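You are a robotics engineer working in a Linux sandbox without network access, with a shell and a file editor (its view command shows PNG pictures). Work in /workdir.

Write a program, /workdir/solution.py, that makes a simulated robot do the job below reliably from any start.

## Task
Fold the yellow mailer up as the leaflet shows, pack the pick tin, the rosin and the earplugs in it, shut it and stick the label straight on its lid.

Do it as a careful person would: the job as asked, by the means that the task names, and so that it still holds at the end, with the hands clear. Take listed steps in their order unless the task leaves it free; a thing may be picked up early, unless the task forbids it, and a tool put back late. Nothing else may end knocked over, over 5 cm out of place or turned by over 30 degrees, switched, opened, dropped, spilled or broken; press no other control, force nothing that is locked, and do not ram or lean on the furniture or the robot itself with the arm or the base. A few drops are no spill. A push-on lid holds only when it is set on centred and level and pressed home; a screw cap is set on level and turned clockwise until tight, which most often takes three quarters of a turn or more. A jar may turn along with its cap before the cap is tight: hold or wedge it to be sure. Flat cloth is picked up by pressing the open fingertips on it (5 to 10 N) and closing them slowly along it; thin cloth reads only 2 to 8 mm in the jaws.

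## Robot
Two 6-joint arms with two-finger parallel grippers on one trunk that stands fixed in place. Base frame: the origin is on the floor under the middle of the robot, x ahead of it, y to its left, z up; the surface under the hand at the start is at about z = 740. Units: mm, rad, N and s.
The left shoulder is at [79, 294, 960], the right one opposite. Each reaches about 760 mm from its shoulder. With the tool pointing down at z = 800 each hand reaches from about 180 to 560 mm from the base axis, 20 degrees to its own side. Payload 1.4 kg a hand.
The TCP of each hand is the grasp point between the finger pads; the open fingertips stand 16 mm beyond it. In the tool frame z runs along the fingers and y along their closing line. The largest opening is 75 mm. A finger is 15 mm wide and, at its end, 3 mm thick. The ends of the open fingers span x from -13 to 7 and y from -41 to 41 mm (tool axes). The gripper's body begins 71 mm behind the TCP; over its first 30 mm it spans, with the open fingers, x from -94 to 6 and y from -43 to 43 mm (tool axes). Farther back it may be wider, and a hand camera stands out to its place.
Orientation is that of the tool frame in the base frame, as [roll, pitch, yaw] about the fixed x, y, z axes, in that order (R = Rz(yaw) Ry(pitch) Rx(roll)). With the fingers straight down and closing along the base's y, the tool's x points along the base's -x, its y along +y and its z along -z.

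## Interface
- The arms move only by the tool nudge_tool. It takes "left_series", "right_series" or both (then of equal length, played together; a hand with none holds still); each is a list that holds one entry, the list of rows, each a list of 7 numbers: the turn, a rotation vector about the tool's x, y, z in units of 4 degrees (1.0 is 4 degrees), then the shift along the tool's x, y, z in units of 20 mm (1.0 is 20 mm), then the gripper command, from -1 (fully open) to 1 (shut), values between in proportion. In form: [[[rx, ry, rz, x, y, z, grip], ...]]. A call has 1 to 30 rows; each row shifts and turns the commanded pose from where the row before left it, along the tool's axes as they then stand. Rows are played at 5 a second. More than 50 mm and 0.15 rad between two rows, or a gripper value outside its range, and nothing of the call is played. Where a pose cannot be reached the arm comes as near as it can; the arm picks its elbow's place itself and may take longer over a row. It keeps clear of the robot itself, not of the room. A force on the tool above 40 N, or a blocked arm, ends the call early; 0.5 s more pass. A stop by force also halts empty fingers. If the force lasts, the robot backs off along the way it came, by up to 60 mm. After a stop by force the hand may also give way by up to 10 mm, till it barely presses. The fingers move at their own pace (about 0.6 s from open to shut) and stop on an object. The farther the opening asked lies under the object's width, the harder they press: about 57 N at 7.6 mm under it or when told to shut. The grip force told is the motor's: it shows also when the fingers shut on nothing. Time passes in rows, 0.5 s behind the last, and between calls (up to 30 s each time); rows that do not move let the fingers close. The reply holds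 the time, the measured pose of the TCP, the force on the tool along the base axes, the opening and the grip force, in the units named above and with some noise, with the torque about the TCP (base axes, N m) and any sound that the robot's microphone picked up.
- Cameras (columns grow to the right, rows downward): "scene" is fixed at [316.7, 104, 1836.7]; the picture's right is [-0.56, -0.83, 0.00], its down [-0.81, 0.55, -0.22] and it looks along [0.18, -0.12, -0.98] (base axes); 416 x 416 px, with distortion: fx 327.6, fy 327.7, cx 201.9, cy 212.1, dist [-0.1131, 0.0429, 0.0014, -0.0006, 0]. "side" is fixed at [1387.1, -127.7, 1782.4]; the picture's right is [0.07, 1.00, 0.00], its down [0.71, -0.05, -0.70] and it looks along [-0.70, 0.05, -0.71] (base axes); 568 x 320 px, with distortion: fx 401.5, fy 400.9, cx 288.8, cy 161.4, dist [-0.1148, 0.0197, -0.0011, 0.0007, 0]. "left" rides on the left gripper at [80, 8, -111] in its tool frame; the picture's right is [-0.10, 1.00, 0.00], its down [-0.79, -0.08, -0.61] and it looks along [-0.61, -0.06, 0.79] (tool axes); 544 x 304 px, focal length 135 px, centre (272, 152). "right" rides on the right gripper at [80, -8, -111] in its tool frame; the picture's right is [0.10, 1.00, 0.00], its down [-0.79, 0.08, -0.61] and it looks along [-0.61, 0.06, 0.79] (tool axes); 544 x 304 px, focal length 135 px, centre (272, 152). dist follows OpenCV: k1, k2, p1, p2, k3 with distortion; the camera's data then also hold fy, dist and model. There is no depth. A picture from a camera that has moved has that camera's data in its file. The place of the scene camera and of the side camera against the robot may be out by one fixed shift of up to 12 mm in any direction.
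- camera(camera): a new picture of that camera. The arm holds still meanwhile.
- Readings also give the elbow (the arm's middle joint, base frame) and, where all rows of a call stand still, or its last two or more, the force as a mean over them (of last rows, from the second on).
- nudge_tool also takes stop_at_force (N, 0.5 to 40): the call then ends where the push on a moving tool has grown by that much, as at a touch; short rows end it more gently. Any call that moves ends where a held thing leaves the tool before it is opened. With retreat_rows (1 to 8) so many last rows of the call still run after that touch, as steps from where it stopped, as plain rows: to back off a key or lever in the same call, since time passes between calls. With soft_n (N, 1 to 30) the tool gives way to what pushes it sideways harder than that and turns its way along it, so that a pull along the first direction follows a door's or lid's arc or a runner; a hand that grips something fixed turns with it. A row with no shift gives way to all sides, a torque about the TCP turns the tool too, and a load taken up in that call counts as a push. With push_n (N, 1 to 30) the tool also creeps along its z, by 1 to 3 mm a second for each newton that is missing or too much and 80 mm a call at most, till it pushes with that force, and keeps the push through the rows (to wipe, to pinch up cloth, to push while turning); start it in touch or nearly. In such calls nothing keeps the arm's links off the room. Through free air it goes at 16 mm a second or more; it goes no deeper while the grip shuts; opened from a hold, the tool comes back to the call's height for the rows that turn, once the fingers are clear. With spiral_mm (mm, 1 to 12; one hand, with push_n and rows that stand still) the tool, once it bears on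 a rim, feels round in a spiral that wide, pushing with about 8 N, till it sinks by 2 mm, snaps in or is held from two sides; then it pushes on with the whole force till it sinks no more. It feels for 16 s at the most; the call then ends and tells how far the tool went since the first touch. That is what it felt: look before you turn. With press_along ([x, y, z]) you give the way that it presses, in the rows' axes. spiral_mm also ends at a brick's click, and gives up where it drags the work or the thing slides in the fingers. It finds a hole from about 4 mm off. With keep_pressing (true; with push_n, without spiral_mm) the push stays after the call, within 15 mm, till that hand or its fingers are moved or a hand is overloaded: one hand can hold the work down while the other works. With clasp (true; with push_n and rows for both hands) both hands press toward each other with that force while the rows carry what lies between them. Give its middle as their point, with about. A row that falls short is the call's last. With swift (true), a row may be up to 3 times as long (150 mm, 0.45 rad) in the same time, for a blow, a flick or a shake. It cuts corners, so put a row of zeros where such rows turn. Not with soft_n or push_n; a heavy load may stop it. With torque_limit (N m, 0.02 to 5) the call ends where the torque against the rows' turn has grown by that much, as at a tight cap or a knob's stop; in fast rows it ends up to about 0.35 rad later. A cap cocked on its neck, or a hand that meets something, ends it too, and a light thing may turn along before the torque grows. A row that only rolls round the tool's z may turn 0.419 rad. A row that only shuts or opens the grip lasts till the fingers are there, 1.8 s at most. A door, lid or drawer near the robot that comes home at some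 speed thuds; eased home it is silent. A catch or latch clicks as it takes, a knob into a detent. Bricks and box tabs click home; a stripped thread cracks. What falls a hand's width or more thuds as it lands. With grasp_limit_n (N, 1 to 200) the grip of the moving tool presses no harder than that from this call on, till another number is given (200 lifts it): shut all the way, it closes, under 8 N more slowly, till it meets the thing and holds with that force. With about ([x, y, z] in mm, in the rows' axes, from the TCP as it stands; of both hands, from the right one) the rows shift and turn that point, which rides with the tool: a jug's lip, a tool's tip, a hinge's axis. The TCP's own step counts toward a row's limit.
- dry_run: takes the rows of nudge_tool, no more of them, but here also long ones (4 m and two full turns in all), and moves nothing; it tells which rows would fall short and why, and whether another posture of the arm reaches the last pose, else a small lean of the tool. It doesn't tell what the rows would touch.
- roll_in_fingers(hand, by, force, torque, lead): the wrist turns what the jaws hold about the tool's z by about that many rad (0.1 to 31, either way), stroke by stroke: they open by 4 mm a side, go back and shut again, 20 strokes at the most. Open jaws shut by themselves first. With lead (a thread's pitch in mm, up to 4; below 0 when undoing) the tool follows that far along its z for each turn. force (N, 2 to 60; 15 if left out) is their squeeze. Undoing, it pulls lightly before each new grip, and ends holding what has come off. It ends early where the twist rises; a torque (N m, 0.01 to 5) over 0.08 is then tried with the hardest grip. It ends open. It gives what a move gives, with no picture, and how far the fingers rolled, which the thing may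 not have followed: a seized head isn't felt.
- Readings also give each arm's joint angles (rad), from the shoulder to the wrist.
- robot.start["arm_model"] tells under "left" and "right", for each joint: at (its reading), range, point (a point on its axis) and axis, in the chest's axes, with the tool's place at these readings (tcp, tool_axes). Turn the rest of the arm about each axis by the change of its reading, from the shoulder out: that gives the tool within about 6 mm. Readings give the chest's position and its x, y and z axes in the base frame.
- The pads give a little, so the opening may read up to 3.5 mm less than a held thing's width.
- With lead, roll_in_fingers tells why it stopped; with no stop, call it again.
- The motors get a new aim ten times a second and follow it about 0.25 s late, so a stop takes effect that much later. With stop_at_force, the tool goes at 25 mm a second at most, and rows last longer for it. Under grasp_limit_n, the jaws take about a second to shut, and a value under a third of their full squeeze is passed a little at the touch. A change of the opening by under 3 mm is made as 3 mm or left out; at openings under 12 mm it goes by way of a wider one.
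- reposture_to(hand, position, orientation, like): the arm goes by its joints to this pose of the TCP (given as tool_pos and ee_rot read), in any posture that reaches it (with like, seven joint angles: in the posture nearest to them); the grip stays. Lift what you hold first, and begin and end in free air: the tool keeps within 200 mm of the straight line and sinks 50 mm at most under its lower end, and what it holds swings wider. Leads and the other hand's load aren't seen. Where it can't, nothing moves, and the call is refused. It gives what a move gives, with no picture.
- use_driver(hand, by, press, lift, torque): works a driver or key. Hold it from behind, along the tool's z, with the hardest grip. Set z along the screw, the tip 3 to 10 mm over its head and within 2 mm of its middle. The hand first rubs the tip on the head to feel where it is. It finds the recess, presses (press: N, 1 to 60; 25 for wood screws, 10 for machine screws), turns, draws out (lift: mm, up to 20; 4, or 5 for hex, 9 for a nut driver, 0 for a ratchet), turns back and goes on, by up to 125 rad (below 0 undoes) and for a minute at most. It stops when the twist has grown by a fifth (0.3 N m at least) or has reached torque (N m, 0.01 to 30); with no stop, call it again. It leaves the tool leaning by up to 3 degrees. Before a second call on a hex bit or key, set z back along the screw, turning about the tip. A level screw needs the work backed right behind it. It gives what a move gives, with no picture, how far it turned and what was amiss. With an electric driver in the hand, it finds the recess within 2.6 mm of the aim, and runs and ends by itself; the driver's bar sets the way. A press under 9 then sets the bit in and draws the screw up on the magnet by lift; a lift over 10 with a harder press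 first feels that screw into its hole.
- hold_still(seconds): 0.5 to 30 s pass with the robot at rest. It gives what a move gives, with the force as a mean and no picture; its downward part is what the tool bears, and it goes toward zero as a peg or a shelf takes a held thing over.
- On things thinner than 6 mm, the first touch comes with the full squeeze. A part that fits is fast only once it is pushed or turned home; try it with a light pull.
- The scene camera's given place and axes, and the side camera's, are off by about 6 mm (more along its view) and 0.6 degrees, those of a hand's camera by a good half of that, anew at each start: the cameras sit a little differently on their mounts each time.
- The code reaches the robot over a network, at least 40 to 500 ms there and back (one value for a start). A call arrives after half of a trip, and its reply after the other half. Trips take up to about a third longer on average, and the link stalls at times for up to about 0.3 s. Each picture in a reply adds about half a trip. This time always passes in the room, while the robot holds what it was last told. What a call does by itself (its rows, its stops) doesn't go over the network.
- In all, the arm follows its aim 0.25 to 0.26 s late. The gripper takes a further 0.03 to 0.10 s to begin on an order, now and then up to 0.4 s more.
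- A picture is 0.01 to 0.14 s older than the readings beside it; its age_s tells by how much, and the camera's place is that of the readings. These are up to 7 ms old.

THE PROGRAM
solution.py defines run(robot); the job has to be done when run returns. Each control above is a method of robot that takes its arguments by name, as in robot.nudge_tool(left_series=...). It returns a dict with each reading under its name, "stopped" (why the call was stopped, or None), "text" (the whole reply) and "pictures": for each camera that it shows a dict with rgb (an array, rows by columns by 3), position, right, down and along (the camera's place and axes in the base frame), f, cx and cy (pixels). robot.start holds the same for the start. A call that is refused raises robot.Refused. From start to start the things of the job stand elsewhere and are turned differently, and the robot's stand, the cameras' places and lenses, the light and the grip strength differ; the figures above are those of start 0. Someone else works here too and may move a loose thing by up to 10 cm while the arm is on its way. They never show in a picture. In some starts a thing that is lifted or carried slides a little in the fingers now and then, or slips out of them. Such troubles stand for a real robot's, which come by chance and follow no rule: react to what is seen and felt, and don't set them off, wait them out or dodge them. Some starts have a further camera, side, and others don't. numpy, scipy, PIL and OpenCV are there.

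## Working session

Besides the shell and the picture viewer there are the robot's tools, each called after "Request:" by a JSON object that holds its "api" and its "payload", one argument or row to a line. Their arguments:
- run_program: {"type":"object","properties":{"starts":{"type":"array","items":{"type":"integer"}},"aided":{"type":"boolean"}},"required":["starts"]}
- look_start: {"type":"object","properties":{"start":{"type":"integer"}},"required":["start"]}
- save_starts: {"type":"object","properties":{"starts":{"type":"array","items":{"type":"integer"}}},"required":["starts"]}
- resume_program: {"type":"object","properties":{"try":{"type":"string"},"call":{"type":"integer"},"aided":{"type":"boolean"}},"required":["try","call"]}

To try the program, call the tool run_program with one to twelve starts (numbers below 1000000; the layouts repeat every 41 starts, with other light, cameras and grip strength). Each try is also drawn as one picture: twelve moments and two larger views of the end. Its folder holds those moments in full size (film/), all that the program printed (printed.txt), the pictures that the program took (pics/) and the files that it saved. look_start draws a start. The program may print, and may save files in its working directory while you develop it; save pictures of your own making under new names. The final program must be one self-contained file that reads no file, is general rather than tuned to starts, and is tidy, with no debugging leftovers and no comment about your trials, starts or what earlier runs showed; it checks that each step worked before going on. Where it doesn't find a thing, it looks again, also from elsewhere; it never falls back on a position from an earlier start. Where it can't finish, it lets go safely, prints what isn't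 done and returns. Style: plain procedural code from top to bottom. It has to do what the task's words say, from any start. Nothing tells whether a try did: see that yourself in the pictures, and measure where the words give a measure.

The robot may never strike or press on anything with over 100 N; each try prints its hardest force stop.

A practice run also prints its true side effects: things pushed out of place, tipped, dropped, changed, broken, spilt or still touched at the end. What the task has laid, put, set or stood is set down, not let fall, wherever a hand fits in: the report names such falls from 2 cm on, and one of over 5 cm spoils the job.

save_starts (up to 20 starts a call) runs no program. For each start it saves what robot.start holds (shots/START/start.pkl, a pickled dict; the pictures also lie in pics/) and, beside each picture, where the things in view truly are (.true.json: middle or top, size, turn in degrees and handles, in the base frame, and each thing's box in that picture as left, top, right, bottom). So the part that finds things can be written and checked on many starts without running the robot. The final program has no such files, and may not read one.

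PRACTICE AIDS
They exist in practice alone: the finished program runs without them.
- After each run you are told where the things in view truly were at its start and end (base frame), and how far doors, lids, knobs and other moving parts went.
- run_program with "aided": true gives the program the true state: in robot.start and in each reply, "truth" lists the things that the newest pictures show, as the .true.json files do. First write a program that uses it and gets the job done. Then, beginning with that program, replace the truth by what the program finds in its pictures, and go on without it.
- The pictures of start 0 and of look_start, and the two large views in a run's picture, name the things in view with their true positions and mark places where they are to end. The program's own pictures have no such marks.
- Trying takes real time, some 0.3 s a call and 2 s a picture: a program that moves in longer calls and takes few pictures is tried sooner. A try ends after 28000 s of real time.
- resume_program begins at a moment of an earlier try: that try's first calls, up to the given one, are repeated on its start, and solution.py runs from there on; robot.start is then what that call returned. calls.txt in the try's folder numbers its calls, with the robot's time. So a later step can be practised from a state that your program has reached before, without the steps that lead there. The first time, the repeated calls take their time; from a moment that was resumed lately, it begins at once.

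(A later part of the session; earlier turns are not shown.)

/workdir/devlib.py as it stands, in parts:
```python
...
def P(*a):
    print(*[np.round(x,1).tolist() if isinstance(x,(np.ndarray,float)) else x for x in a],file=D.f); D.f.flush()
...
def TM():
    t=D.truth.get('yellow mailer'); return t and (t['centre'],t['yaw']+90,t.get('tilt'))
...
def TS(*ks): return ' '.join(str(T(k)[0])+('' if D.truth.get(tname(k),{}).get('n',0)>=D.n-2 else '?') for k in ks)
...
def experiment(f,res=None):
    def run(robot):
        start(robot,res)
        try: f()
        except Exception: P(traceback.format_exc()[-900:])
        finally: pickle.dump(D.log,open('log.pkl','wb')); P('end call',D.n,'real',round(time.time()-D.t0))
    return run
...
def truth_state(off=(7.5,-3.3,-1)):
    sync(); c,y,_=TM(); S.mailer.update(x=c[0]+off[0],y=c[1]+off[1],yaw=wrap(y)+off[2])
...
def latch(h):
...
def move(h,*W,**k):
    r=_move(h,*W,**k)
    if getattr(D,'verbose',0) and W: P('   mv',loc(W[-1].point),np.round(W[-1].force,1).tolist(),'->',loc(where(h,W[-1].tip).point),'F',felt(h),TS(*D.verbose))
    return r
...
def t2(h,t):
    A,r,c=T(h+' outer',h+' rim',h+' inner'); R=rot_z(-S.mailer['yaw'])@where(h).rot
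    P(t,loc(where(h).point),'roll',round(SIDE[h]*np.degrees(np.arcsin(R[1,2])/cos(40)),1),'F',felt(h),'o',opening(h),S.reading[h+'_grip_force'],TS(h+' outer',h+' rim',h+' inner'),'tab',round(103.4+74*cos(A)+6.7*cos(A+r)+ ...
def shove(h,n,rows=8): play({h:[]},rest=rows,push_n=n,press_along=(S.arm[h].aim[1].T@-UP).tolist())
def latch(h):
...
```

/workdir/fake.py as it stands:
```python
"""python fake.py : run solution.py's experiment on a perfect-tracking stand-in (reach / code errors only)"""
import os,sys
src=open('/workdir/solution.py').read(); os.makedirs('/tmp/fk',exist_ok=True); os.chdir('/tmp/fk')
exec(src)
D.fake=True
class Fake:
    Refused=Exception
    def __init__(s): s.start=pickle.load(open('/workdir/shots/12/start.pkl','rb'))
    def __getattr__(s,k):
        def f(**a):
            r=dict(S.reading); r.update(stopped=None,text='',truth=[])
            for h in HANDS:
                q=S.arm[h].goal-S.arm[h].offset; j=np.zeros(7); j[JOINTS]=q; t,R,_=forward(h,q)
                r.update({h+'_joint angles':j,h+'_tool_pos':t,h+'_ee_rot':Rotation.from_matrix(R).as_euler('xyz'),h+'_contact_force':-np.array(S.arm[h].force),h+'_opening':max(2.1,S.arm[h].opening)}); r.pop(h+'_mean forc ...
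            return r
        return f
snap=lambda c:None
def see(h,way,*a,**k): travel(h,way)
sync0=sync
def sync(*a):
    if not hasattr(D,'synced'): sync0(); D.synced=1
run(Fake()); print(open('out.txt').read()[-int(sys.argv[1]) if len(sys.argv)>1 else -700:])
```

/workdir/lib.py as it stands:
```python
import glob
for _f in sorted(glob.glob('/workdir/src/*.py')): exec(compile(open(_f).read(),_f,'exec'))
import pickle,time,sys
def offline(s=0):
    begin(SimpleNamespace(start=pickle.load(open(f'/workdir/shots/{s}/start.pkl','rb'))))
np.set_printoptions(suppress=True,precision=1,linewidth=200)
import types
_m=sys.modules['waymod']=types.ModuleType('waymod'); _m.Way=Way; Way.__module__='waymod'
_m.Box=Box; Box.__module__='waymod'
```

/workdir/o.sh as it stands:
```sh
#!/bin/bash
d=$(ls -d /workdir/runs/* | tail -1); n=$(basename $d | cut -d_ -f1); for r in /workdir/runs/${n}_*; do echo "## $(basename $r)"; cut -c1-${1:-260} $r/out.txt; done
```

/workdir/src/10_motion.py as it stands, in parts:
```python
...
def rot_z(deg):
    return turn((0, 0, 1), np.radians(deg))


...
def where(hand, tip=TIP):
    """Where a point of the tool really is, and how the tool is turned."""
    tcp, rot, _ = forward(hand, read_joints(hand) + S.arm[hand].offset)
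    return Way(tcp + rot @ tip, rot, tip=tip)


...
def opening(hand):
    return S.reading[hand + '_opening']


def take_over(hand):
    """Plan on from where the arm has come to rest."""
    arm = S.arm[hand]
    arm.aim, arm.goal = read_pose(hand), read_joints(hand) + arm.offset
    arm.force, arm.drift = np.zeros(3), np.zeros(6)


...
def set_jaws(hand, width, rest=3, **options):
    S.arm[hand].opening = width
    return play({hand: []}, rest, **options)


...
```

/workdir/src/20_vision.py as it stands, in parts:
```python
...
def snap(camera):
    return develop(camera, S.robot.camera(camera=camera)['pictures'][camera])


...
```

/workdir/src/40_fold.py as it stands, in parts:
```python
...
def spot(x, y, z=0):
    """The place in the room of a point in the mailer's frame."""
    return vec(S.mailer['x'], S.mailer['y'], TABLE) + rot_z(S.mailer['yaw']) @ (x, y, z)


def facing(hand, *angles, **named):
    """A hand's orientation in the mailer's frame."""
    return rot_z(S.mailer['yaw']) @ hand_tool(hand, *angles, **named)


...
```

Request:
{"api": "resume_program", "payload": {
  "try": "060_start12",
  "call": 369,
  "aided": true
}}

```text
start 12: the program ran to its end; ended at 803 s after 9 calls; force stops 0; side effects: merch mailer is still touched; merch mailer right side is still touched; merch mailer flap is still touched; merch mailer right roll is still touched; picture: runs/064_start12/film.png
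truly, at the start (base frame, mm): yellow mailer middle [334.0, 1.0, 741.0], turned -89.0 degrees; pick tin middle [260.0, 361.0, 748.0], turned -108.0 degrees; yellow mailer inside top [338.0, 1.0, 743.0], turned -89.0 degrees; rosin middle [469.0, 374.0, 748.0], turned -80.0 degrees; earplugs middle [374.0, 350.0, 748.0], turned -97.0 degrees; label middle [342.0, -362.0, 815.0], turned -102.0 degrees; yellow mailer left inner wall middle [330.0, 221.0, 741.0], turned to 0.0 degrees (shut 90.0, open 0.0); yellow mailer left wall top middle [330.0, 181.0, 741.0], turned to 0.0 degrees (shut 90.0, open 0.0); yellow mailer front wall middle [238.0, -1.0, 741.0], turned to 0.0 degrees (shut 90.0, open 0.0); yellow mailer right front ear middle [241.0, -128.0, 741.0], turned to -0.0 degrees (shut 90.0, open 0.0); yellow mailer left outer wall middle [331.0, 141.0, 741.0], turned to -0.0 degrees (shut 90.0, open 0.0); yellow mailer right outer wall middle [336.0, -140.0, 741.0], turned to -0.0 degrees (shut 90.0, open 0.0); yellow mailer left back ear middle [426.0, 129.0, 741.0], turned to 0.0 degrees (shut 90.0, open 0.0); yellow mailer right wall top middle [337.0, -180.0, 741.0], turned to 0.0 degrees (shut 90.0, open 0.0); yellow mailer back wall middle [430.0, 2.0, 741.0], turned to -0.0 degrees (shut 90.0, open 0.0); yellow mailer left front ear middle [237.0, 125.0, 741.0], turned to -0.0 degrees (shut 90.0, open 0.0)
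truly, at the end (base frame, mm): yellow mailer middle [413.0, -2.0, 741.0], turned -93.0 degrees; pick tin middle [260.0, 361.0, 748.0], turned -108.0 degrees; rosin middle [469.0, 374.0, 748.0], turned -80.0 degrees; earplugs middle [374.0, 350.0, 748.0], turned -97.0 degrees; label middle [340.0, -365.0, 815.0], turned -100.0 degrees; yellow mailer right inner wall middle [407.0, -98.0, 781.0], turned to 109.2 degrees (shut 90.0, open 0.0); yellow mailer right outer wall middle [407.0, -105.0, 779.0], turned to 89.9 degrees (shut 90.0, open 0.0); yellow mailer right wall top middle [407.0, -102.0, 817.0], turned to 69.5 degrees (shut 90.0, open 0.0); yellow mailer right front ear middle [373.0, -100.0, 778.0], turned to 89.6 degrees (shut 90.0, open 0.0); yellow mailer front wall middle [353.0, 1.0, 778.0], turned to 88.0 degrees (shut 90.0, open 0.0); yellow mailer left outer wall middle [419.0, 101.0, 779.0], turned to 89.7 degrees (shut 90.0, open 0.0); yellow mailer back wall middle [474.0, -6.0, 779.0], turned to 86.0 degrees (shut 90.0, open 0.0); yellow mailer left wall top middle [419.0, 98.0, 816.0], turned to 80.2 degrees (shut 90.0, open 0.0); yellow mailer right lid wing middle [478.0, -126.0, 872.0], turned to 0.0 degrees (shut 90.0, open 0.0); yellow mailer lid middle [485.0, -6.0, 872.0], turned to -4.5 degrees (shut 90.0, open 0.0); yellow mailer left lid wing middle [498.0, 112.0, 871.0], turned to -12.4 degrees (shut 90.0, open 0.0)
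truly, parts that move: yellow mailer left inner wall turns from 90 (shut) to 0 (open) degrees: 0 at the start, 0 to 0 on the way, 0 at the end; yellow mailer left wall top turns from 90 (shut) to 0 (open) degrees: 0 at the start, 0 to 80.2 on the way, 80.2 at the end; yellow mailer front wall turns from 90 (shut) to 0 (open) degrees: 0 at the start, 0 to 88 on the way, 88 at the end; yellow mailer right front ear turns from 90 (shut) to 0 (open) degrees: -0 at the start, -0 to 90 on the way, 89.6 at the end; yellow mailer left outer wall turns from 90 (shut) to 0 (open) degrees: -0 at the start, -0 to 89.7 on the way, 89.7 at the end; yellow mailer right outer wall turns from 90 (shut) to 0 (open) degrees: -0 at the start, -0 to 90.4 on the way, 89.9 at the end; yellow mailer left back ear turns from 90 (shut) to 0 (open) degrees: 0 at the start, 0 to 0 on the way, 0 at the end; yellow mailer right wall top turns from 90 (shut) to 0 (open) degrees: 0 at the start, 0 to 71.9 on the way, 69.5 at the end
```

```bash
cd /workdir && ./o.sh; cat > solution.py <<'E'
exec(open('/workdir/devlib.py').read())
def exp():
    h='left'; snap('side'); truth_state(); latch(h)
run=experiment(exp,('055','rolledleft'))
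E
```

```text
## 064_start12
  ! 371 stopped in row 8 (right hand): the held thing left the tool; the commanded pose is now the measured one []
hard [23.7, -101.4, 24.9] roll 0.2 F [-0.5, 1.3, 13.4] o 8.2 51.6 90.4 57.0 122.5 tab 97.1 4.1
cock [21.7, -104.5, 22.8] roll 13.5 F [-3.1, -3.8, 16.0] o 18.0 19.7 90.3 71.6 108.4 tab 97.0 2.6
press [18.2, -106.1, 17.5] roll 14.0 F [-3.1, -3.3, 27.4] o 18.1 20.8 90.3 71.9 108.2 tab 97.2 2.5
loose [20.3, -106.1, 20.7] roll 11.3 F [2.7, 3.2, 25.4] o 19.4 0.8 89.9 69.4 109.2 tab 95.3 2.9
shove [18.9, -107.4, 17.0] roll 11.6 F [0.3, 2.4, 28.2] o 19.5 2.1 89.9 69.5 109.2 tab 95.4 2.9
24 [19.3, -104.7, 16.6] roll 11.0 F [-0.3, 2.2, 29.8] o 23.8 1.1 89.9 69.5 109.2 tab 95.4 2.9
end call 378 real 36
```

Request:
{"api": "resume_program", "payload": {
  "try": "055_start12",
  "call": 306,
  "aided": true
}}

```text
start 12: the program ran to its end; ended at 677 s after 9 calls; force stops 0; side effects: merch mailer is still touched; merch mailer left side is still touched; merch mailer left inner is still touched; merch mailer left roll is still touched; picture: runs/065_start12/film.png
truly, at the start (base frame, mm): yellow mailer middle [334.0, 1.0, 741.0], turned -89.0 degrees; pick tin middle [260.0, 361.0, 748.0], turned -108.0 degrees; yellow mailer inside top [338.0, 1.0, 743.0], turned -89.0 degrees; rosin middle [469.0, 374.0, 748.0], turned -80.0 degrees; earplugs middle [374.0, 350.0, 748.0], turned -97.0 degrees; label middle [342.0, -362.0, 815.0], turned -102.0 degrees; yellow mailer left inner wall middle [330.0, 221.0, 741.0], turned to 0.0 degrees (shut 90.0, open 0.0); yellow mailer left wall top middle [330.0, 181.0, 741.0], turned to 0.0 degrees (shut 90.0, open 0.0); yellow mailer front wall middle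 [238.0, -1.0, 741.0], turned to 0.0 degrees (shut 90.0, open 0.0); yellow mailer right front ear middle [241.0, -128.0, 741.0], turned to -0.0 degrees (shut 90.0, open 0.0); yellow mailer left outer wall middle [331.0, 141.0, 741.0], turned to -0.0 degrees (shut 90.0, open 0.0); yellow mailer right outer wall middle [336.0, -140.0, 741.0], turned to -0.0 degrees (shut 90.0, open 0.0); yellow mailer left back ear middle [426.0, 129.0, 741.0], turned to 0.0 degrees (shut 90.0, open 0.0); yellow mailer right wall top middle [337.0, -180.0, 741.0], turned to 0.0 degrees (shut 90.0, open 0.0); yellow mailer back wall middle [430.0, 2.0, 741.0], turned to -0.0 degrees (shut 90.0, open 0.0); yellow mailer left front ear middle [237.0, 125.0, 741.0], turned to -0.0 degrees (shut 90.0, open 0.0)
truly, at the end (base frame, mm): yellow mailer middle [411.0, 0.0, 741.0], turned -94.0 degrees; pick tin middle [260.0, 361.0, 748.0], turned -108.0 degrees; yellow mailer inside top [415.0, -1.0, 743.0], turned -94.0 degrees; rosin middle [469.0, 374.0, 748.0], turned -80.0 degrees; earplugs middle [374.0, 350.0, 748.0], turned -97.0 degrees; label middle [340.0, -365.0, 815.0], turned -100.0 degrees; yellow mailer left outer wall middle [418.0, 103.0, 779.0], turned to 89.6 degrees (shut 90.0, open 0.0); yellow mailer left inner wall middle [417.0, 92.0, 782.0], turned to 108.0 degrees (shut 90.0, open 0.0); yellow mailer left back ear middle [455.0, 97.0, 780.0], turned to 89.5 degrees (shut 90.0, open 0.0); yellow mailer left wall top middle [417.0, 100.0, 817.0], turned to 64.1 degrees (shut 90.0, open 0.0); yellow mailer left front ear middle [381.0, 102.0, 779.0], turned to 89.5 degrees (shut 90.0, open 0.0); yellow mailer right front ear middle [369.0, -98.0, 779.0], turned to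 90.0 degrees (shut 90.0, open 0.0); yellow mailer front wall middle [349.0, 4.0, 778.0], turned to 84.6 degrees (shut 90.0, open 0.0); yellow mailer right back ear middle [442.0, -104.0, 780.0], turned to 85.8 degrees (shut 90.0, open 0.0); yellow mailer back wall middle [475.0, -4.0, 778.0], turned to 82.1 degrees (shut 90.0, open 0.0); yellow mailer right outer wall middle [402.0, -141.0, 742.0], turned to 0.0 degrees (shut 90.0, open 0.0)
truly, parts that move: yellow mailer left inner wall turns from 90 (shut) to 0 (open) degrees: 0 at the start, 0 to 128 on the way, 108 at the end; yellow mailer left wall top turns from 90 (shut) to 0 (open) degrees: 0 at the start, 0 to 64.1 on the way, 64.1 at the end; yellow mailer front wall turns from 90 (shut) to 0 (open) degrees: 0 at the start, 0 to 84.6 on the way, 84.6 at the end; yellow mailer right front ear turns from 90 (shut) to 0 (open) degrees: -0 at the start, -0 to 90 on the way, 90 at the end; yellow mailer left outer wall turns from 90 (shut) to 0 (open) degrees: -0 at the start, -0 to 90.4 on the way, 89.6 at the end; yellow mailer right outer wall turns from 90 (shut) to 0 (open) degrees: -0 at the start, -0 to -0 on the way, 0 at the end; yellow mailer left back ear turns from 90 (shut) to 0 (open) degrees: 0 at the start, 0 to 90.1 on the way, 89.5 at the end; yellow mailer right wall top turns from 90 (shut) to 0 (open) degrees: 0 at the start, 0 to 0 on the way, 0 at the end
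```

```bash
cd /workdir && ./o.sh
```

```text
## 065_start12
  ! 308 stopped in row 4 (left hand): the held thing left the tool; the commanded pose is now the measured one []
hard [21.5, 101.7, 22.1] roll -0.4 F [0.7, -1.2, 9.4] o 8.2 50.6 90.4 56.1 123.4 tab 97.2 4.2
cock [20.7, 103.8, 22.8] roll 13.0 F [-2.1, 2.8, 14.6] o 17.9 19.1 90.4 59.2 120.4 tab 97.1 3.9
press [16.2, 107.0, 17.0] roll 14.1 F [-3.0, 2.6, 27.2] o 18.1 20.3 90.3 60.1 119.5 tab 97.1 3.8
loose [17.9, 106.9, 20.0] roll 11.6 F [2.0, -4.7, 24.5] o 18.5 0.3 90.0 62.8 114.8 tab 94.3 3.6
shove [16.5, 106.8, 15.9] roll 11.7 F [-0.6, -3.2, 28.4] o 18.7 2.7 90.0 63.3 114.1 tab 94.0 3.6
24 [16.5, 105.0, 15.3] roll 11.0 F [-1.6, -3.5, 29.7] o 23.9 1.1 89.6 64.1 108.0 tab 87.1 4.3
end call 315 real 33
```

```bash
cd /workdir
cat >> devlib.py <<'E'
def lever(h,f,tilt=40,height=80): return Way(spot(-38, SIDE[h] * 100, height), facing(h, 0, tilt), -f * UP, vec(6, 0, -71))
def latch(h):
    c0=S.clicks
    move(h,lever(h,0,40,84),lever(h,10),jaws=24,step=5,rest=2); set_jaws(h,0,rest=4); t2(h,'hard')
    set_jaws(h,14,rest=1); set_jaws(h,8,rest=3); t2(h,'8')
    move(h,lever(h,27),step=4,rest=2); t2(h,'press')
    for t in (44,48,52,56,60):
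        move(h,lever(h,27,t-2),lever(h,27,t),step=4,rest=2); t2(h,t); P('     tilt',round(np.degrees(np.arccos(-where(h).rot[2,2])),1),S.reading[h+'_wrist_torque'])
E
cat > solution.py <<'E'
exec(open('/workdir/devlib.py').read())
def exp():
    h='left'; snap('side'); truth_state(); latch(h)
run=experiment(exp,('055','rolledleft'))
E
python fake.py 100
```

```text
27.0] o 8 3.5 90.3? 26.1? 128.0? tab 67.6 13.9
     tilt 60.0 [0.01, 0.0, 0.01]
end call 316 real 0
```

Request:
{"api": "resume_program", "payload": {
  "try": "055_start12",
  "call": 306,
  "aided": true
}}

```text
start 12: the program ran to its end; ended at 683 s after 14 calls; force stops 2, the hardest at 50 N; side effects: merch mailer is still touched; merch mailer left side is still touched; merch mailer left inner is still touched; merch mailer lid is still touched; merch mailer left roll is still touched; picture: runs/066_start12/film.png
truly, at the start (base frame, mm): yellow mailer middle [334.0, 1.0, 741.0], turned -89.0 degrees; pick tin middle [260.0, 361.0, 748.0], turned -108.0 degrees; yellow mailer inside top [338.0, 1.0, 743.0], turned -89.0 degrees; rosin middle [469.0, 374.0, 748.0], turned -80.0 degrees; earplugs middle [374.0, 350.0, 748.0], turned -97.0 degrees; label middle [342.0, -362.0, 815.0], turned -102.0 degrees; yellow mailer left inner wall middle [330.0, 221.0, 741.0], turned to 0.0 degrees (shut 90.0, open 0.0); yellow mailer left wall top middle [330.0, 181.0, 741.0], turned to 0.0 degrees (shut 90.0, open 0.0); yellow mailer front wall middle [238.0, -1.0, 741.0], turned to 0.0 degrees (shut 90.0, open 0.0); yellow mailer right front ear middle [241.0, -128.0, 741.0], turned to -0.0 degrees (shut 90.0, open 0.0); yellow mailer left outer wall middle [331.0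, 141.0, 741.0], turned to -0.0 degrees (shut 90.0, open 0.0); yellow mailer right outer wall middle [336.0, -140.0, 741.0], turned to -0.0 degrees (shut 90.0, open 0.0); yellow mailer left back ear middle [426.0, 129.0, 741.0], turned to 0.0 degrees (shut 90.0, open 0.0); yellow mailer right wall top middle [337.0, -180.0, 741.0], turned to 0.0 degrees (shut 90.0, open 0.0); yellow mailer back wall middle [430.0, 2.0, 741.0], turned to -0.0 degrees (shut 90.0, open 0.0); yellow mailer left front ear middle [237.0, 125.0, 741.0], turned to -0.0 degrees (shut 90.0, open 0.0)
truly, at the end (base frame, mm): yellow mailer middle [410.0, 0.0, 751.0], turned -93.0 degrees; pick tin middle [260.0, 361.0, 748.0], turned -108.0 degrees; yellow mailer inside top [413.0, 0.0, 753.0], turned -93.0 degrees; rosin middle [469.0, 374.0, 748.0], turned -80.0 degrees; earplugs middle [374.0, 350.0, 748.0], turned -97.0 degrees; label middle [340.0, -365.0, 815.0], turned -100.0 degrees; yellow mailer left outer wall middle [409.0, 104.0, 788.0], turned to 90.3 degrees (shut 90.0, open 0.0); yellow mailer left inner wall middle [408.0, 98.0, 791.0], turned to 118.7 degrees (shut 90.0, open 0.0); yellow mailer left wall top middle [403.0, 101.0, 826.0], turned to 61.0 degrees (shut 90.0, open 0.0); yellow mailer left front ear middle [374.0, 102.0, 783.0], turned to 89.9 degrees (shut 90.0, open 0.0); yellow mailer right front ear middle [362.0, -97.0, 783.0], turned to 90.0 degrees (shut 90.0, open 0.0); yellow mailer right back ear middle [435.0, -103.0, 796.0], turned to 85.8 degrees (shut 90.0, open 0.0); yellow mailer front wall middle [342.0, 4.0, 777.0], turned to 84.6 degrees (shut 90.0, open 0.0); yellow mailer back wall middle [467.0, -3.0, 798.0], turned to 81.7 degrees (shut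 90.0, open 0.0); yellow mailer right outer wall middle [402.0, -140.0, 752.0], turned to 2.1 degrees (shut 90.0, open 0.0); yellow mailer left lid wing middle [491.0, 115.0, 889.0], turned to -12.4 degrees (shut 90.0, open 0.0)
truly, parts that move: yellow mailer left inner wall turns from 90 (shut) to 0 (open) degrees: 0 at the start, 0 to 128 on the way, 118.7 at the end; yellow mailer left wall top turns from 90 (shut) to 0 (open) degrees: 0 at the start, 0 to 61 on the way, 61 at the end; yellow mailer front wall turns from 90 (shut) to 0 (open) degrees: 0 at the start, 0 to 84.6 on the way, 84.6 at the end; yellow mailer right front ear turns from 90 (shut) to 0 (open) degrees: -0 at the start, -0 to 90 on the way, 90 at the end; yellow mailer left outer wall turns from 90 (shut) to 0 (open) degrees: -0 at the start, -0 to 90.4 on the way, 90.3 at the end; yellow mailer right outer wall turns from 90 (shut) to 0 (open) degrees: -0 at the start, -0 to 2.1 on the way, 2.1 at the end; yellow mailer left back ear turns from 90 (shut) to 0 (open) degrees: 0 at the start, 0 to 90.1 on the way, 89.9 at the end; yellow mailer right wall top turns from 90 (shut) to 0 (open) degrees: 0 at the start, 0 to 0 on the way, 0 at the end
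```

```bash
cd /workdir && ./o.sh
```

```text
## 066_start12
  ! 308 stopped in row 4 (left hand): the held thing left the tool; the commanded pose is now the measured one []
hard [26.7, 101.5, 22.5] roll -0.1 F [0.2, -0.7, 11.2] o 8.2 52.1 90.4 56.1 123.3 tab 97.0 4.2
8 [25.9, 101.5, 21.6] roll -0.4 F [-0.0, 0.2, 12.2] o 8.2 49.9 90.3 59.0 120.6 tab 97.1 3.9
press [19.4, 105.4, 14.6] roll 0.4 F [-0.2, 0.4, 27.0] o 8.2 48.9 90.3 59.2 120.4 tab 97.1 3.9
44 [20.5, 103.2, 21.1] roll -0.1 F [5.9, -4.5, 27.8] o 8.2 49.8 90.3 59.4 120.3 tab 97.2 3.9
     tilt 41.8 [0.85, 3.09, 0.5]
48 [17.6, 104.3, 21.7] roll 0.3 F [4.5, -2.4, 30.8] o 8.2 49.2 90.3 59.6 120.0 tab 97.1 3.9
     tilt 44.3 [0.57, 3.54, 0.44]
52 [16.5, 104.6, 25.3] roll 0.3 F [1.8, -1.8, 37.3] o 8.2 49.6 90.3 60.1 119.6 tab 97.2 3.8
     tilt 47.0 [0.58, 4.15, 0.55]
  ! 317 stopped in row 2 (left hand): the force on the tool passed its limit at 49 N (the readings are from after the stop); the commanded pose is now the measured one []
56 [21.7, 101.0, 33.0] roll -0.3 F [4.8, -2.5, -0.7] o 8.2 49.4 90.3 60.6 119.1 tab 97.2 3.8
     tilt 48.6 [0.52, 1.19, 0.54]
  ! 319 stopped in row 7 (left hand): the force on the tool passed its limit at 50 N (the readings are from after the stop); the commanded pose is now the measured one []
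60 [20.7, 101.0, 36.2] roll -0.2 F [4.6, -2.1, 1.1] o 8.2 49.3 90.3 61.0 118.7 tab 97.1 3.7
     tilt 50.9 [0.43, 1.38, 0.51]
end call 320 real 46
```

```bash
cd /workdir && cat > solution.py <<'E'
exec(open('/workdir/devlib.py').read())
def exp():
    h='left'; snap('side'); truth_state()
    move(h,lever(h,0,40,84),lever(h,8),jaws=24,step=5,rest=2)
    def g(t): P(t,opening(h),S.reading[h+'_grip_force'],TS(h+' outer',h+' rim',h+' inner'))
    set_jaws(h,0,rest=4); g('hard')
    for j in (10,9.5,9,8.5,8,7):
        set_jaws(h,16,rest=3); set_jaws(h,j,rest=1); g(('from16',j))
    for j in (10,9,8,7):
        set_jaws(h,0,rest=3); set_jaws(h,j,rest=1); g(('from0',j))
    set_jaws(h,0,rest=3); set_jaws(h,0,rest=3,grasp_limit_n=6); g('lower limit 6')
    for n in (3,5,7,10):
        set_jaws(h,16,rest=3); set_jaws(h,0,rest=6,grasp_limit_n=n); g(('limit',n)); set_jaws(h,0,rest=4); g('  later')
run=experiment(exp,('055','rolledleft'))
E
python fake.py 100
```

```text
.0?
('limit', 10) 2.1 3.5 90.3? 26.1? 128.0?
  later 2.1 3.5 90.3? 26.1? 128.0?
end call 342 real 0
```

Request:
{"api": "resume_program", "payload": {
  "try": "055_start12",
  "call": 306,
  "aided": true
}}

```text
start 12: the program ran to its end; ended at 724 s after 39 calls; force stops 0; side effects: merch mailer is still touched; merch mailer left side is still touched; merch mailer left inner is still touched; merch mailer left roll is still touched; picture: runs/067_start12/film.png
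truly, at the start (base frame, mm): yellow mailer middle [334.0, 1.0, 741.0], turned -89.0 degrees; pick tin middle [260.0, 361.0, 748.0], turned -108.0 degrees; yellow mailer inside top [338.0, 1.0, 743.0], turned -89.0 degrees; rosin middle [469.0, 374.0, 748.0], turned -80.0 degrees; earplugs middle [374.0, 350.0, 748.0], turned -97.0 degrees; label middle [342.0, -362.0, 815.0], turned -102.0 degrees; yellow mailer left inner wall middle [330.0, 221.0, 741.0], turned to 0.0 degrees (shut 90.0, open 0.0); yellow mailer left wall top middle [330.0, 181.0, 741.0], turned to 0.0 degrees (shut 90.0, open 0.0); yellow mailer front wall middle [238.0, -1.0, 741.0], turned to 0.0 degrees (shut 90.0, open 0.0); yellow mailer right front ear middle [241.0, -128.0, 741.0], turned to -0.0 degrees (shut 90.0, open 0.0); yellow mailer left outer wall middle [331.0, 141.0, 741.0], turned to -0.0 degrees (shut 90.0, open 0.0); yellow mailer right outer wall middle [336.0, -140.0, 741.0], turned to -0.0 degrees (shut 90.0, open 0.0); yellow mailer left back ear middle [426.0, 129.0, 741.0], turned to 0.0 degrees (shut 90.0, open 0.0); yellow mailer right wall top middle [337.0, -180.0, 741.0], turned to 0.0 degrees (shut 90.0, open 0.0); yellow mailer back wall middle [430.0, 2.0, 741.0], turned to -0.0 degrees (shut 90.0, open 0.0); yellow mailer left front ear middle [237.0, 125.0, 741.0], turned to -0.0 degrees (shut 90.0, open 0.0)
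truly, at the end (base frame, mm): yellow mailer middle [411.0, 0.0, 741.0], turned -94.0 degrees; pick tin middle [260.0, 361.0, 748.0], turned -108.0 degrees; yellow mailer inside top [415.0, -1.0, 743.0], turned -94.0 degrees; rosin middle [469.0, 374.0, 748.0], turned -80.0 degrees; earplugs middle [374.0, 350.0, 748.0], turned -97.0 degrees; label middle [340.0, -365.0, 815.0], turned -100.0 degrees; yellow mailer left outer wall middle [418.0, 103.0, 779.0], turned to 90.4 degrees (shut 90.0, open 0.0); yellow mailer left inner wall middle [417.0, 93.0, 781.0], turned to 106.3 degrees (shut 90.0, open 0.0); yellow mailer left back ear middle [455.0, 97.0, 780.0], turned to 90.9 degrees (shut 90.0, open 0.0); yellow mailer left wall top middle [417.0, 99.0, 817.0], turned to 69.2 degrees (shut 90.0, open 0.0); yellow mailer left front ear middle [381.0, 101.0, 780.0], turned to 91.2 degrees (shut 90.0, open 0.0); yellow mailer right front ear middle [369.0, -98.0, 780.0], turned to 90.0 degrees (shut 90.0, open 0.0); yellow mailer front wall middle [349.0, 4.0, 778.0], turned to 84.2 degrees (shut 90.0, open 0.0); yellow mailer right back ear middle [442.0, -104.0, 780.0], turned to 85.8 degrees (shut 90.0, open 0.0); yellow mailer back wall middle [475.0, -4.0, 778.0], turned to 82.7 degrees (shut 90.0, open 0.0); yellow mailer right outer wall middle [403.0, -141.0, 742.0], turned to 0.0 degrees (shut 90.0, open 0.0)
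truly, parts that move: yellow mailer left inner wall turns from 90 (shut) to 0 (open) degrees: 0 at the start, 0 to 128 on the way, 106.3 at the end; yellow mailer left wall top turns from 90 (shut) to 0 (open) degrees: 0 at the start, 0 to 70.6 on the way, 69.2 at the end; yellow mailer front wall turns from 90 (shut) to 0 (open) degrees: 0 at the start, 0 to 84.6 on the way, 84.2 at the end; yellow mailer right front ear turns from 90 (shut) to 0 (open) degrees: -0 at the start, -0 to 90 on the way, 90 at the end; yellow mailer left outer wall turns from 90 (shut) to 0 (open) degrees: -0 at the start, -0 to 90.4 on the way, 90.4 at the end; yellow mailer right outer wall turns from 90 (shut) to 0 (open) degrees: -0 at the start, -0 to -0 on the way, 0 at the end; yellow mailer left back ear turns from 90 (shut) to 0 (open) degrees: 0 at the start, 0 to 90.9 on the way, 90.9 at the end; yellow mailer right wall top turns from 90 (shut) to 0 (open) degrees: 0 at the start, 0 to 0 on the way, 0 at the end
```

```bash
cd /workdir && ./o.sh
```

```text
## 067_start12
  ! 308 stopped in row 4 (left hand): the held thing left the tool; the commanded pose is now the measured one []
hard 8.2 57.2 90.4 55.9 123.6
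  ! 312 stopped in row 1 (left hand): the held thing left the tool; the commanded pose is now the measured one []
('from16', 10) 10.2 2.9 90.3 58.0 120.1
('from16', 9.5) 9.3 3.9 90.3 60.6 119.1
('from16', 9) 9.3 4.0 90.3 62.4 117.4
('from16', 8.5) 9.1 8.5 90.1 65.9 114.0
('from16', 8) 9.3 6.2 90.1 67.9 112.0
('from16', 7) 9.1 13.2 90.2 68.7 111.3
('from0', 10) 9.1 12.6 90.0 69.3 110.7
('from0', 9) 8.5 56.6 89.9 70.1 110.0
('from0', 8) 8.5 57.2 89.9 70.1 110.0
('from0', 7) 9.0 14.5 89.9 70.1 110.0
lower limit 6 9.1 9.5 89.9 70.1 110.0
('limit', 3) 8.7 33.4 89.9 69.7 110.4
  later 8.7 33.4 89.9 69.7 110.4
('limit', 5) 12.7 5.6 90.4 68.9 107.0
  later 12.7 5.9 90.4 68.9 107.1
('limit', 7) 13.6 5.5 90.3 69.6 105.4
  later 13.5 5.0 90.3 69.6 105.5
('limit', 10) 13.1 9.9 90.4 69.3 106.1
  later 13.0 8.9 90.4 69.2 106.3
end call 345 real 131
```

```bash
cd /workdir
cat >> devlib.py <<'E'
def latch(h):
    c0=S.clicks
    move(h,lever(h,0,40,84),lever(h,10),jaws=24,step=5,rest=2); set_jaws(h,0,rest=4); t2(h,'hard')
    for k in range(3): set_jaws(h,16,rest=3); set_jaws(h,8.7,rest=1); t2(h,'8.7')
    move(h,lever(h,25),step=4,rest=2); t2(h,'press')
    for t in (43,46,49,52):
        move(h,lever(h,25,t-1.5),lever(h,25,t),step=4,rest=2); t2(h,t); P('     tilt',round(np.degrees(np.arccos(-where(h).rot[2,2])),1),S.reading[h+'_wrist_torque'],TM())
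E
cat > solution.py <<'E'
exec(open('/workdir/devlib.py').read())
def exp():
    h='left'; snap('side'); truth_state(); latch(h)
run=experiment(exp,('055','rolledleft'))
E
python fake.py 100
```

```text
 tab 67.6 13.9
     tilt 52.0 [0.01, 0.0, 0.01] ([411.0, -1.0, 741.0], -3.0, 0)
end call 319 real 0
```

Request:
{"api": "resume_program", "payload": {
  "try": "055_start12",
  "call": 306,
  "aided": true
}}

```text
start 12: the program ran to its end; ended at 689 s after 17 calls; force stops 0; side effects: merch mailer is still touched; merch mailer left side is still touched; merch mailer left inner is still touched; merch mailer flap is still touched; merch mailer left roll is still touched; picture: runs/068_start12/film.png
truly, at the start (base frame, mm): yellow mailer middle [334.0, 1.0, 741.0], turned -89.0 degrees; pick tin middle [260.0, 361.0, 748.0], turned -108.0 degrees; yellow mailer inside top [338.0, 1.0, 743.0], turned -89.0 degrees; rosin middle [469.0, 374.0, 748.0], turned -80.0 degrees; earplugs middle [374.0, 350.0, 748.0], turned -97.0 degrees; label middle [342.0, -362.0, 815.0], turned -102.0 degrees; yellow mailer left inner wall middle [330.0, 221.0, 741.0], turned to 0.0 degrees (shut 90.0, open 0.0); yellow mailer left wall top middle [330.0, 181.0, 741.0], turned to 0.0 degrees (shut 90.0, open 0.0); yellow mailer front wall middle [238.0, -1.0, 741.0], turned to 0.0 degrees (shut 90.0, open 0.0); yellow mailer right front ear middle [241.0, -128.0, 741.0], turned to -0.0 degrees (shut 90.0, open 0.0); yellow mailer left outer wall middle [331.0, 141.0, 741.0], turned to -0.0 degrees (shut 90.0, open 0.0); yellow mailer right outer wall middle [336.0, -140.0, 741.0], turned to -0.0 degrees (shut 90.0, open 0.0); yellow mailer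 left back ear middle [426.0, 129.0, 741.0], turned to 0.0 degrees (shut 90.0, open 0.0); yellow mailer right wall top middle [337.0, -180.0, 741.0], turned to 0.0 degrees (shut 90.0, open 0.0); yellow mailer back wall middle [430.0, 2.0, 741.0], turned to -0.0 degrees (shut 90.0, open 0.0); yellow mailer left front ear middle [237.0, 125.0, 741.0], turned to -0.0 degrees (shut 90.0, open 0.0)
truly, at the end (base frame, mm): yellow mailer middle [410.0, 0.0, 747.0], turned -93.0 degrees; pick tin middle [260.0, 361.0, 748.0], turned -108.0 degrees; yellow mailer inside top [414.0, 0.0, 749.0], turned -93.0 degrees; rosin middle [469.0, 374.0, 748.0], turned -80.0 degrees; earplugs middle [374.0, 350.0, 748.0], turned -97.0 degrees; label middle [340.0, -365.0, 815.0], turned -100.0 degrees; yellow mailer left outer wall middle [413.0, 103.0, 784.0], turned to 90.0 degrees (shut 90.0, open 0.0); yellow mailer left inner wall middle [412.0, 97.0, 787.0], turned to 111.9 degrees (shut 90.0, open 0.0); yellow mailer left back ear middle [450.0, 98.0, 789.0], turned to 89.6 degrees (shut 90.0, open 0.0); yellow mailer left wall top middle [409.0, 100.0, 822.0], turned to 68.1 degrees (shut 90.0, open 0.0); yellow mailer left front ear middle [377.0, 102.0, 781.0], turned to 89.6 degrees (shut 90.0, open 0.0); yellow mailer right front ear middle [366.0, -97.0, 781.0], turned to 90.0 degrees (shut 90.0, open 0.0); yellow mailer front wall middle [345.0, 4.0, 778.0], turned to 84.6 degrees (shut 90.0, open 0.0); yellow mailer right back ear middle [438.0, -103.0, 789.0], turned to 85.8 degrees (shut 90.0, open 0.0); yellow mailer back wall middle [471.0, -3.0, 789.0], turned to 82.5 degrees (shut 90.0, open 0.0); yellow mailer right outer wall middle [402.0, -140.0, 747.0],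 turned to 1.0 degrees (shut 90.0, open 0.0)
truly, parts that move: yellow mailer left inner wall turns from 90 (shut) to 0 (open) degrees: 0 at the start, 0 to 128 on the way, 111.9 at the end; yellow mailer left wall top turns from 90 (shut) to 0 (open) degrees: 0 at the start, 0 to 68.1 on the way, 68.1 at the end; yellow mailer front wall turns from 90 (shut) to 0 (open) degrees: 0 at the start, 0 to 84.6 on the way, 84.6 at the end; yellow mailer right front ear turns from 90 (shut) to 0 (open) degrees: -0 at the start, -0 to 90 on the way, 90 at the end; yellow mailer left outer wall turns from 90 (shut) to 0 (open) degrees: -0 at the start, -0 to 90.4 on the way, 90 at the end; yellow mailer right outer wall turns from 90 (shut) to 0 (open) degrees: -0 at the start, -0 to 1 on the way, 1 at the end; yellow mailer left back ear turns from 90 (shut) to 0 (open) degrees: 0 at the start, 0 to 90.1 on the way, 89.6 at the end; yellow mailer right wall top turns from 90 (shut) to 0 (open) degrees: 0 at the start, 0 to 0 on the way, 0 at the end
```

```bash
cd /workdir && ./o.sh
```

```text
## 068_start12
  ! 308 stopped in row 4 (left hand): the held thing left the tool; the commanded pose is now the measured one []
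hard [26.1, 101.2, 22.7] roll -0.1 F [0.4, -0.9, 10.6] o 8.2 51.6 90.4 56.1 123.4 tab 97.2 4.2
8.7 [26.5, 101.4, 22.3] roll -0.1 F [-0.6, 0.1, 10.7] o 8.9 13.2 90.4 58.5 121.0 tab 97.0 4.0
  ! 314 stopped in row 1 (left hand): the held thing left the tool; the commanded pose is now the measured one []
8.7 [25.7, 99.6, 22.0] roll -0.4 F [2.4, -0.6, 13.5] o 9.0 5.9 90.3 60.3 119.3 tab 97.0 3.8
8.7 [26.5, 100.7, 21.5] roll -0.2 F [-1.5, 0.5, 14.2] o 8.9 15.7 90.2 64.0 115.9 tab 97.2 3.4
press [19.8, 104.7, 14.8] roll 0.6 F [-1.6, 0.7, 24.7] o 8.9 15.4 90.2 64.1 115.7 tab 97.1 3.4
  ! 319 stopped in row 3 (left hand): the held thing left the tool; the commanded pose is now the measured one []
43 [22.3, 103.5, 21.0] roll 0.1 F [6.3, -2.5, 20.1] o 8.5 44.0 90.0 67.8 112.2 tab 97.2 3.0
     tilt 43.1 [0.42, 1.66, 0.09] ([411.0, 0.0, 741.0], -3.0, 0)
46 [21.4, 103.4, 22.8] roll 0.1 F [6.8, -3.8, 25.3] o 8.5 44.4 90.0 67.8 112.2 tab 97.2 3.0
     tilt 44.5 [0.79, 2.91, 0.43] ([411.0, 0.0, 743.0], -3.0, 1)
49 [20.5, 103.5, 24.6] roll 0.1 F [5.2, -2.7, 27.5] o 8.5 43.5 90.0 67.9 112.1 tab 97.2 3.0
     tilt 45.9 [0.62, 3.2, 0.42] ([411.0, 0.0, 744.0], -3.0, 3)
52 [18.2, 104.9, 24.6] roll 0.4 F [4.4, -3.8, 29.4] o 8.5 44.3 90.0 68.1 111.9 tab 97.2 3.0
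     tilt 47.9 [0.78, 3.48, 0.67] ([410.0, 0.0, 747.0], -3.0, 5)
end call 323 real 58
```

```bash
cd /workdir
cat >> devlib.py <<'E'
def palm(h,down,out=0,y=100,height=80,cock=0):
    rot=facing(h,0,40,cock)
    return Way(spot(-44,SIDE[h]*y,height-62),rot,rot_z(S.mailer['yaw'])@(0,SIDE[h]*out,-down),vec(6,0,-71)-62*facing(h,0,40)[2])
def latch(h,cock=7):
    c0=S.clicks
    move(h,palm(h,0,0,100,84),palm(h,8),jaws=24,step=5,rest=2); set_jaws(h,0,rest=4); t2(h,'hard')
    move(h,palm(h,6,6,105.5,cock=cock),jaws=20,step=4,rest=3); t2(h,'out')
    for d in (12,17,22,26):
        move(h,palm(h,d,6,105.5,cock=cock),step=4,rest=2); t2(h,d)
    if S.clicks==c0: shove(h,30,20); t2(h,'shove')
    take_over(h)
E
cat > solution.py <<'E'
exec(open('/workdir/devlib.py').read())
def exp():
    h='left'; snap('side'); truth_state(); latch(h)
run=experiment(exp,('055','rolledleft'))
E
python fake.py 100
```

```text
, 18.7] roll 7.0 F [-0.4, -6.0, 26.0] o 20 3.5 90.3? 26.1? 128.0? tab 67.6 13.9
end call 314 real 0
```

Request:
{"api": "resume_program", "payload": {
  "try": "055_start12",
  "call": 306,
  "aided": true
}}

```text
start 12: the program ran to its end; ended at 679 s after 10 calls; force stops 0; side effects: merch mailer is still touched; merch mailer left inner is still touched; merch mailer left roll is still touched; picture: runs/069_start12/film.png
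truly, at the start (base frame, mm): yellow mailer middle [334.0, 1.0, 741.0], turned -89.0 degrees; pick tin middle [260.0, 361.0, 748.0], turned -108.0 degrees; yellow mailer inside top [338.0, 1.0, 743.0], turned -89.0 degrees; rosin middle [469.0, 374.0, 748.0], turned -80.0 degrees; earplugs middle [374.0, 350.0, 748.0], turned -97.0 degrees; label middle [342.0, -362.0, 815.0], turned -102.0 degrees; yellow mailer left inner wall middle [330.0, 221.0, 741.0], turned to 0.0 degrees (shut 90.0, open 0.0); yellow mailer left wall top middle [330.0, 181.0, 741.0], turned to 0.0 degrees (shut 90.0, open 0.0); yellow mailer front wall middle [238.0, -1.0, 741.0], turned to 0.0 degrees (shut 90.0, open 0.0); yellow mailer right front ear middle [241.0, -128.0, 741.0], turned to -0.0 degrees (shut 90.0, open 0.0); yellow mailer left outer wall middle [331.0, 141.0, 741.0], turned to -0.0 degrees (shut 90.0, open 0.0); yellow mailer right outer wall middle [336.0, -140.0, 741.0], turned to -0.0 degrees (shut 90.0, open 0.0); yellow mailer left back ear middle [426.0, 129.0, 741.0], turned to 0.0 degrees (shut 90.0, open 0.0); yellow mailer right wall top middle [337.0, -180.0, 741.0], turned to 0.0 degrees (shut 90.0, open 0.0); yellow mailer back wall middle [430.0, 2.0, 741.0], turned to -0.0 degrees (shut 90.0, open 0.0); yellow mailer left front ear middle [237.0, 125.0, 741.0], turned to -0.0 degrees (shut 90.0, open 0.0)
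truly, at the end (base frame, mm): yellow mailer middle [411.0, 0.0, 741.0], turned -94.0 degrees; pick tin middle [260.0, 361.0, 748.0], turned -108.0 degrees; yellow mailer inside top [415.0, 0.0, 743.0], turned -94.0 degrees; rosin middle [469.0, 374.0, 748.0], turned -80.0 degrees; earplugs middle [374.0, 350.0, 748.0], turned -97.0 degrees; label middle [340.0, -365.0, 815.0], turned -100.0 degrees; yellow mailer left outer wall middle [417.0, 103.0, 779.0], turned to 89.8 degrees (shut 90.0, open 0.0); yellow mailer left inner wall middle [417.0, 95.0, 781.0], turned to 108.4 degrees (shut 90.0, open 0.0); yellow mailer left back ear middle [454.0, 97.0, 780.0], turned to 89.5 degrees (shut 90.0, open 0.0); yellow mailer left wall top middle [417.0, 100.0, 817.0], turned to 69.6 degrees (shut 90.0, open 0.0); yellow mailer left front ear middle [381.0, 102.0, 779.0], turned to 89.5 degrees (shut 90.0, open 0.0); yellow mailer right front ear middle [369.0, -98.0, 779.0], turned to 90.0 degrees (shut 90.0, open 0.0); yellow mailer front wall middle [349.0, 4.0, 778.0], turned to 84.6 degrees (shut 90.0, open 0.0); yellow mailer right back ear middle [442.0, -104.0, 780.0], turned to 85.8 degrees (shut 90.0, open 0.0); yellow mailer back wall middle [475.0, -4.0, 778.0], turned to 82.6 degrees (shut 90.0, open 0.0); yellow mailer right outer wall middle [402.0, -140.0, 742.0], turned to 0.0 degrees (shut 90.0, open 0.0)
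truly, parts that move: yellow mailer left inner wall turns from 90 (shut) to 0 (open) degrees: 0 at the start, 0 to 128 on the way, 108.4 at the end; yellow mailer left wall top turns from 90 (shut) to 0 (open) degrees: 0 at the start, 0 to 69.6 on the way, 69.6 at the end; yellow mailer front wall turns from 90 (shut) to 0 (open) degrees: 0 at the start, 0 to 84.6 on the way, 84.6 at the end; yellow mailer right front ear turns from 90 (shut) to 0 (open) degrees: -0 at the start, -0 to 90 on the way, 90 at the end; yellow mailer left outer wall turns from 90 (shut) to 0 (open) degrees: -0 at the start, -0 to 90.4 on the way, 89.8 at the end; yellow mailer right outer wall turns from 90 (shut) to 0 (open) degrees: -0 at the start, -0 to -0 on the way, 0 at the end; yellow mailer left back ear turns from 90 (shut) to 0 (open) degrees: 0 at the start, 0 to 90.1 on the way, 89.5 at the end; yellow mailer right wall top turns from 90 (shut) to 0 (open) degrees: 0 at the start, 0 to 0 on the way, 0 at the end
```

```bash
cd /workdir && ./o.sh
```

```text
## 069_start12
  ! 308 stopped in row 4 (left hand): the held thing left the tool; the commanded pose is now the measured one []
hard [23.6, 100.7, 23.2] roll -0.2 F [2.1, -2.0, 7.2] o 8.2 57.2 90.4 55.8 123.6 tab 97.1 4.2
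out [22.9, 105.2, 23.1] roll 6.2 F [1.0, -4.8, 5.2] o 20.4 0.8 90.3 53.8 121.8 tab 92.2 4.6
12 [22.0, 106.6, 22.6] roll 6.8 F [0.6, -4.4, 11.6] o 20.2 0.1 90.3 55.3 120.9 tab 92.9 4.4
17 [20.7, 107.0, 21.5] roll 7.1 F [0.1, -4.5, 16.9] o 20.1 0.0 90.3 57.0 119.6 tab 93.3 4.2
22 [19.0, 108.9, 19.9] roll 7.6 F [0.1, -4.9, 22.1] o 20.1 0.0 90.1 61.4 115.7 tab 93.7 3.8
26 [16.7, 110.3, 15.5] roll 8.0 F [0.9, -5.5, 23.8] o 20.1 0.0 90.0 63.6 113.7 tab 93.9 3.6
shove [16.9, 111.2, 14.9] roll 8.9 F [-2.8, -4.3, 30.0] o 20.4 0.5 89.8 69.6 108.4 tab 94.5 2.9
end call 316 real 39
```

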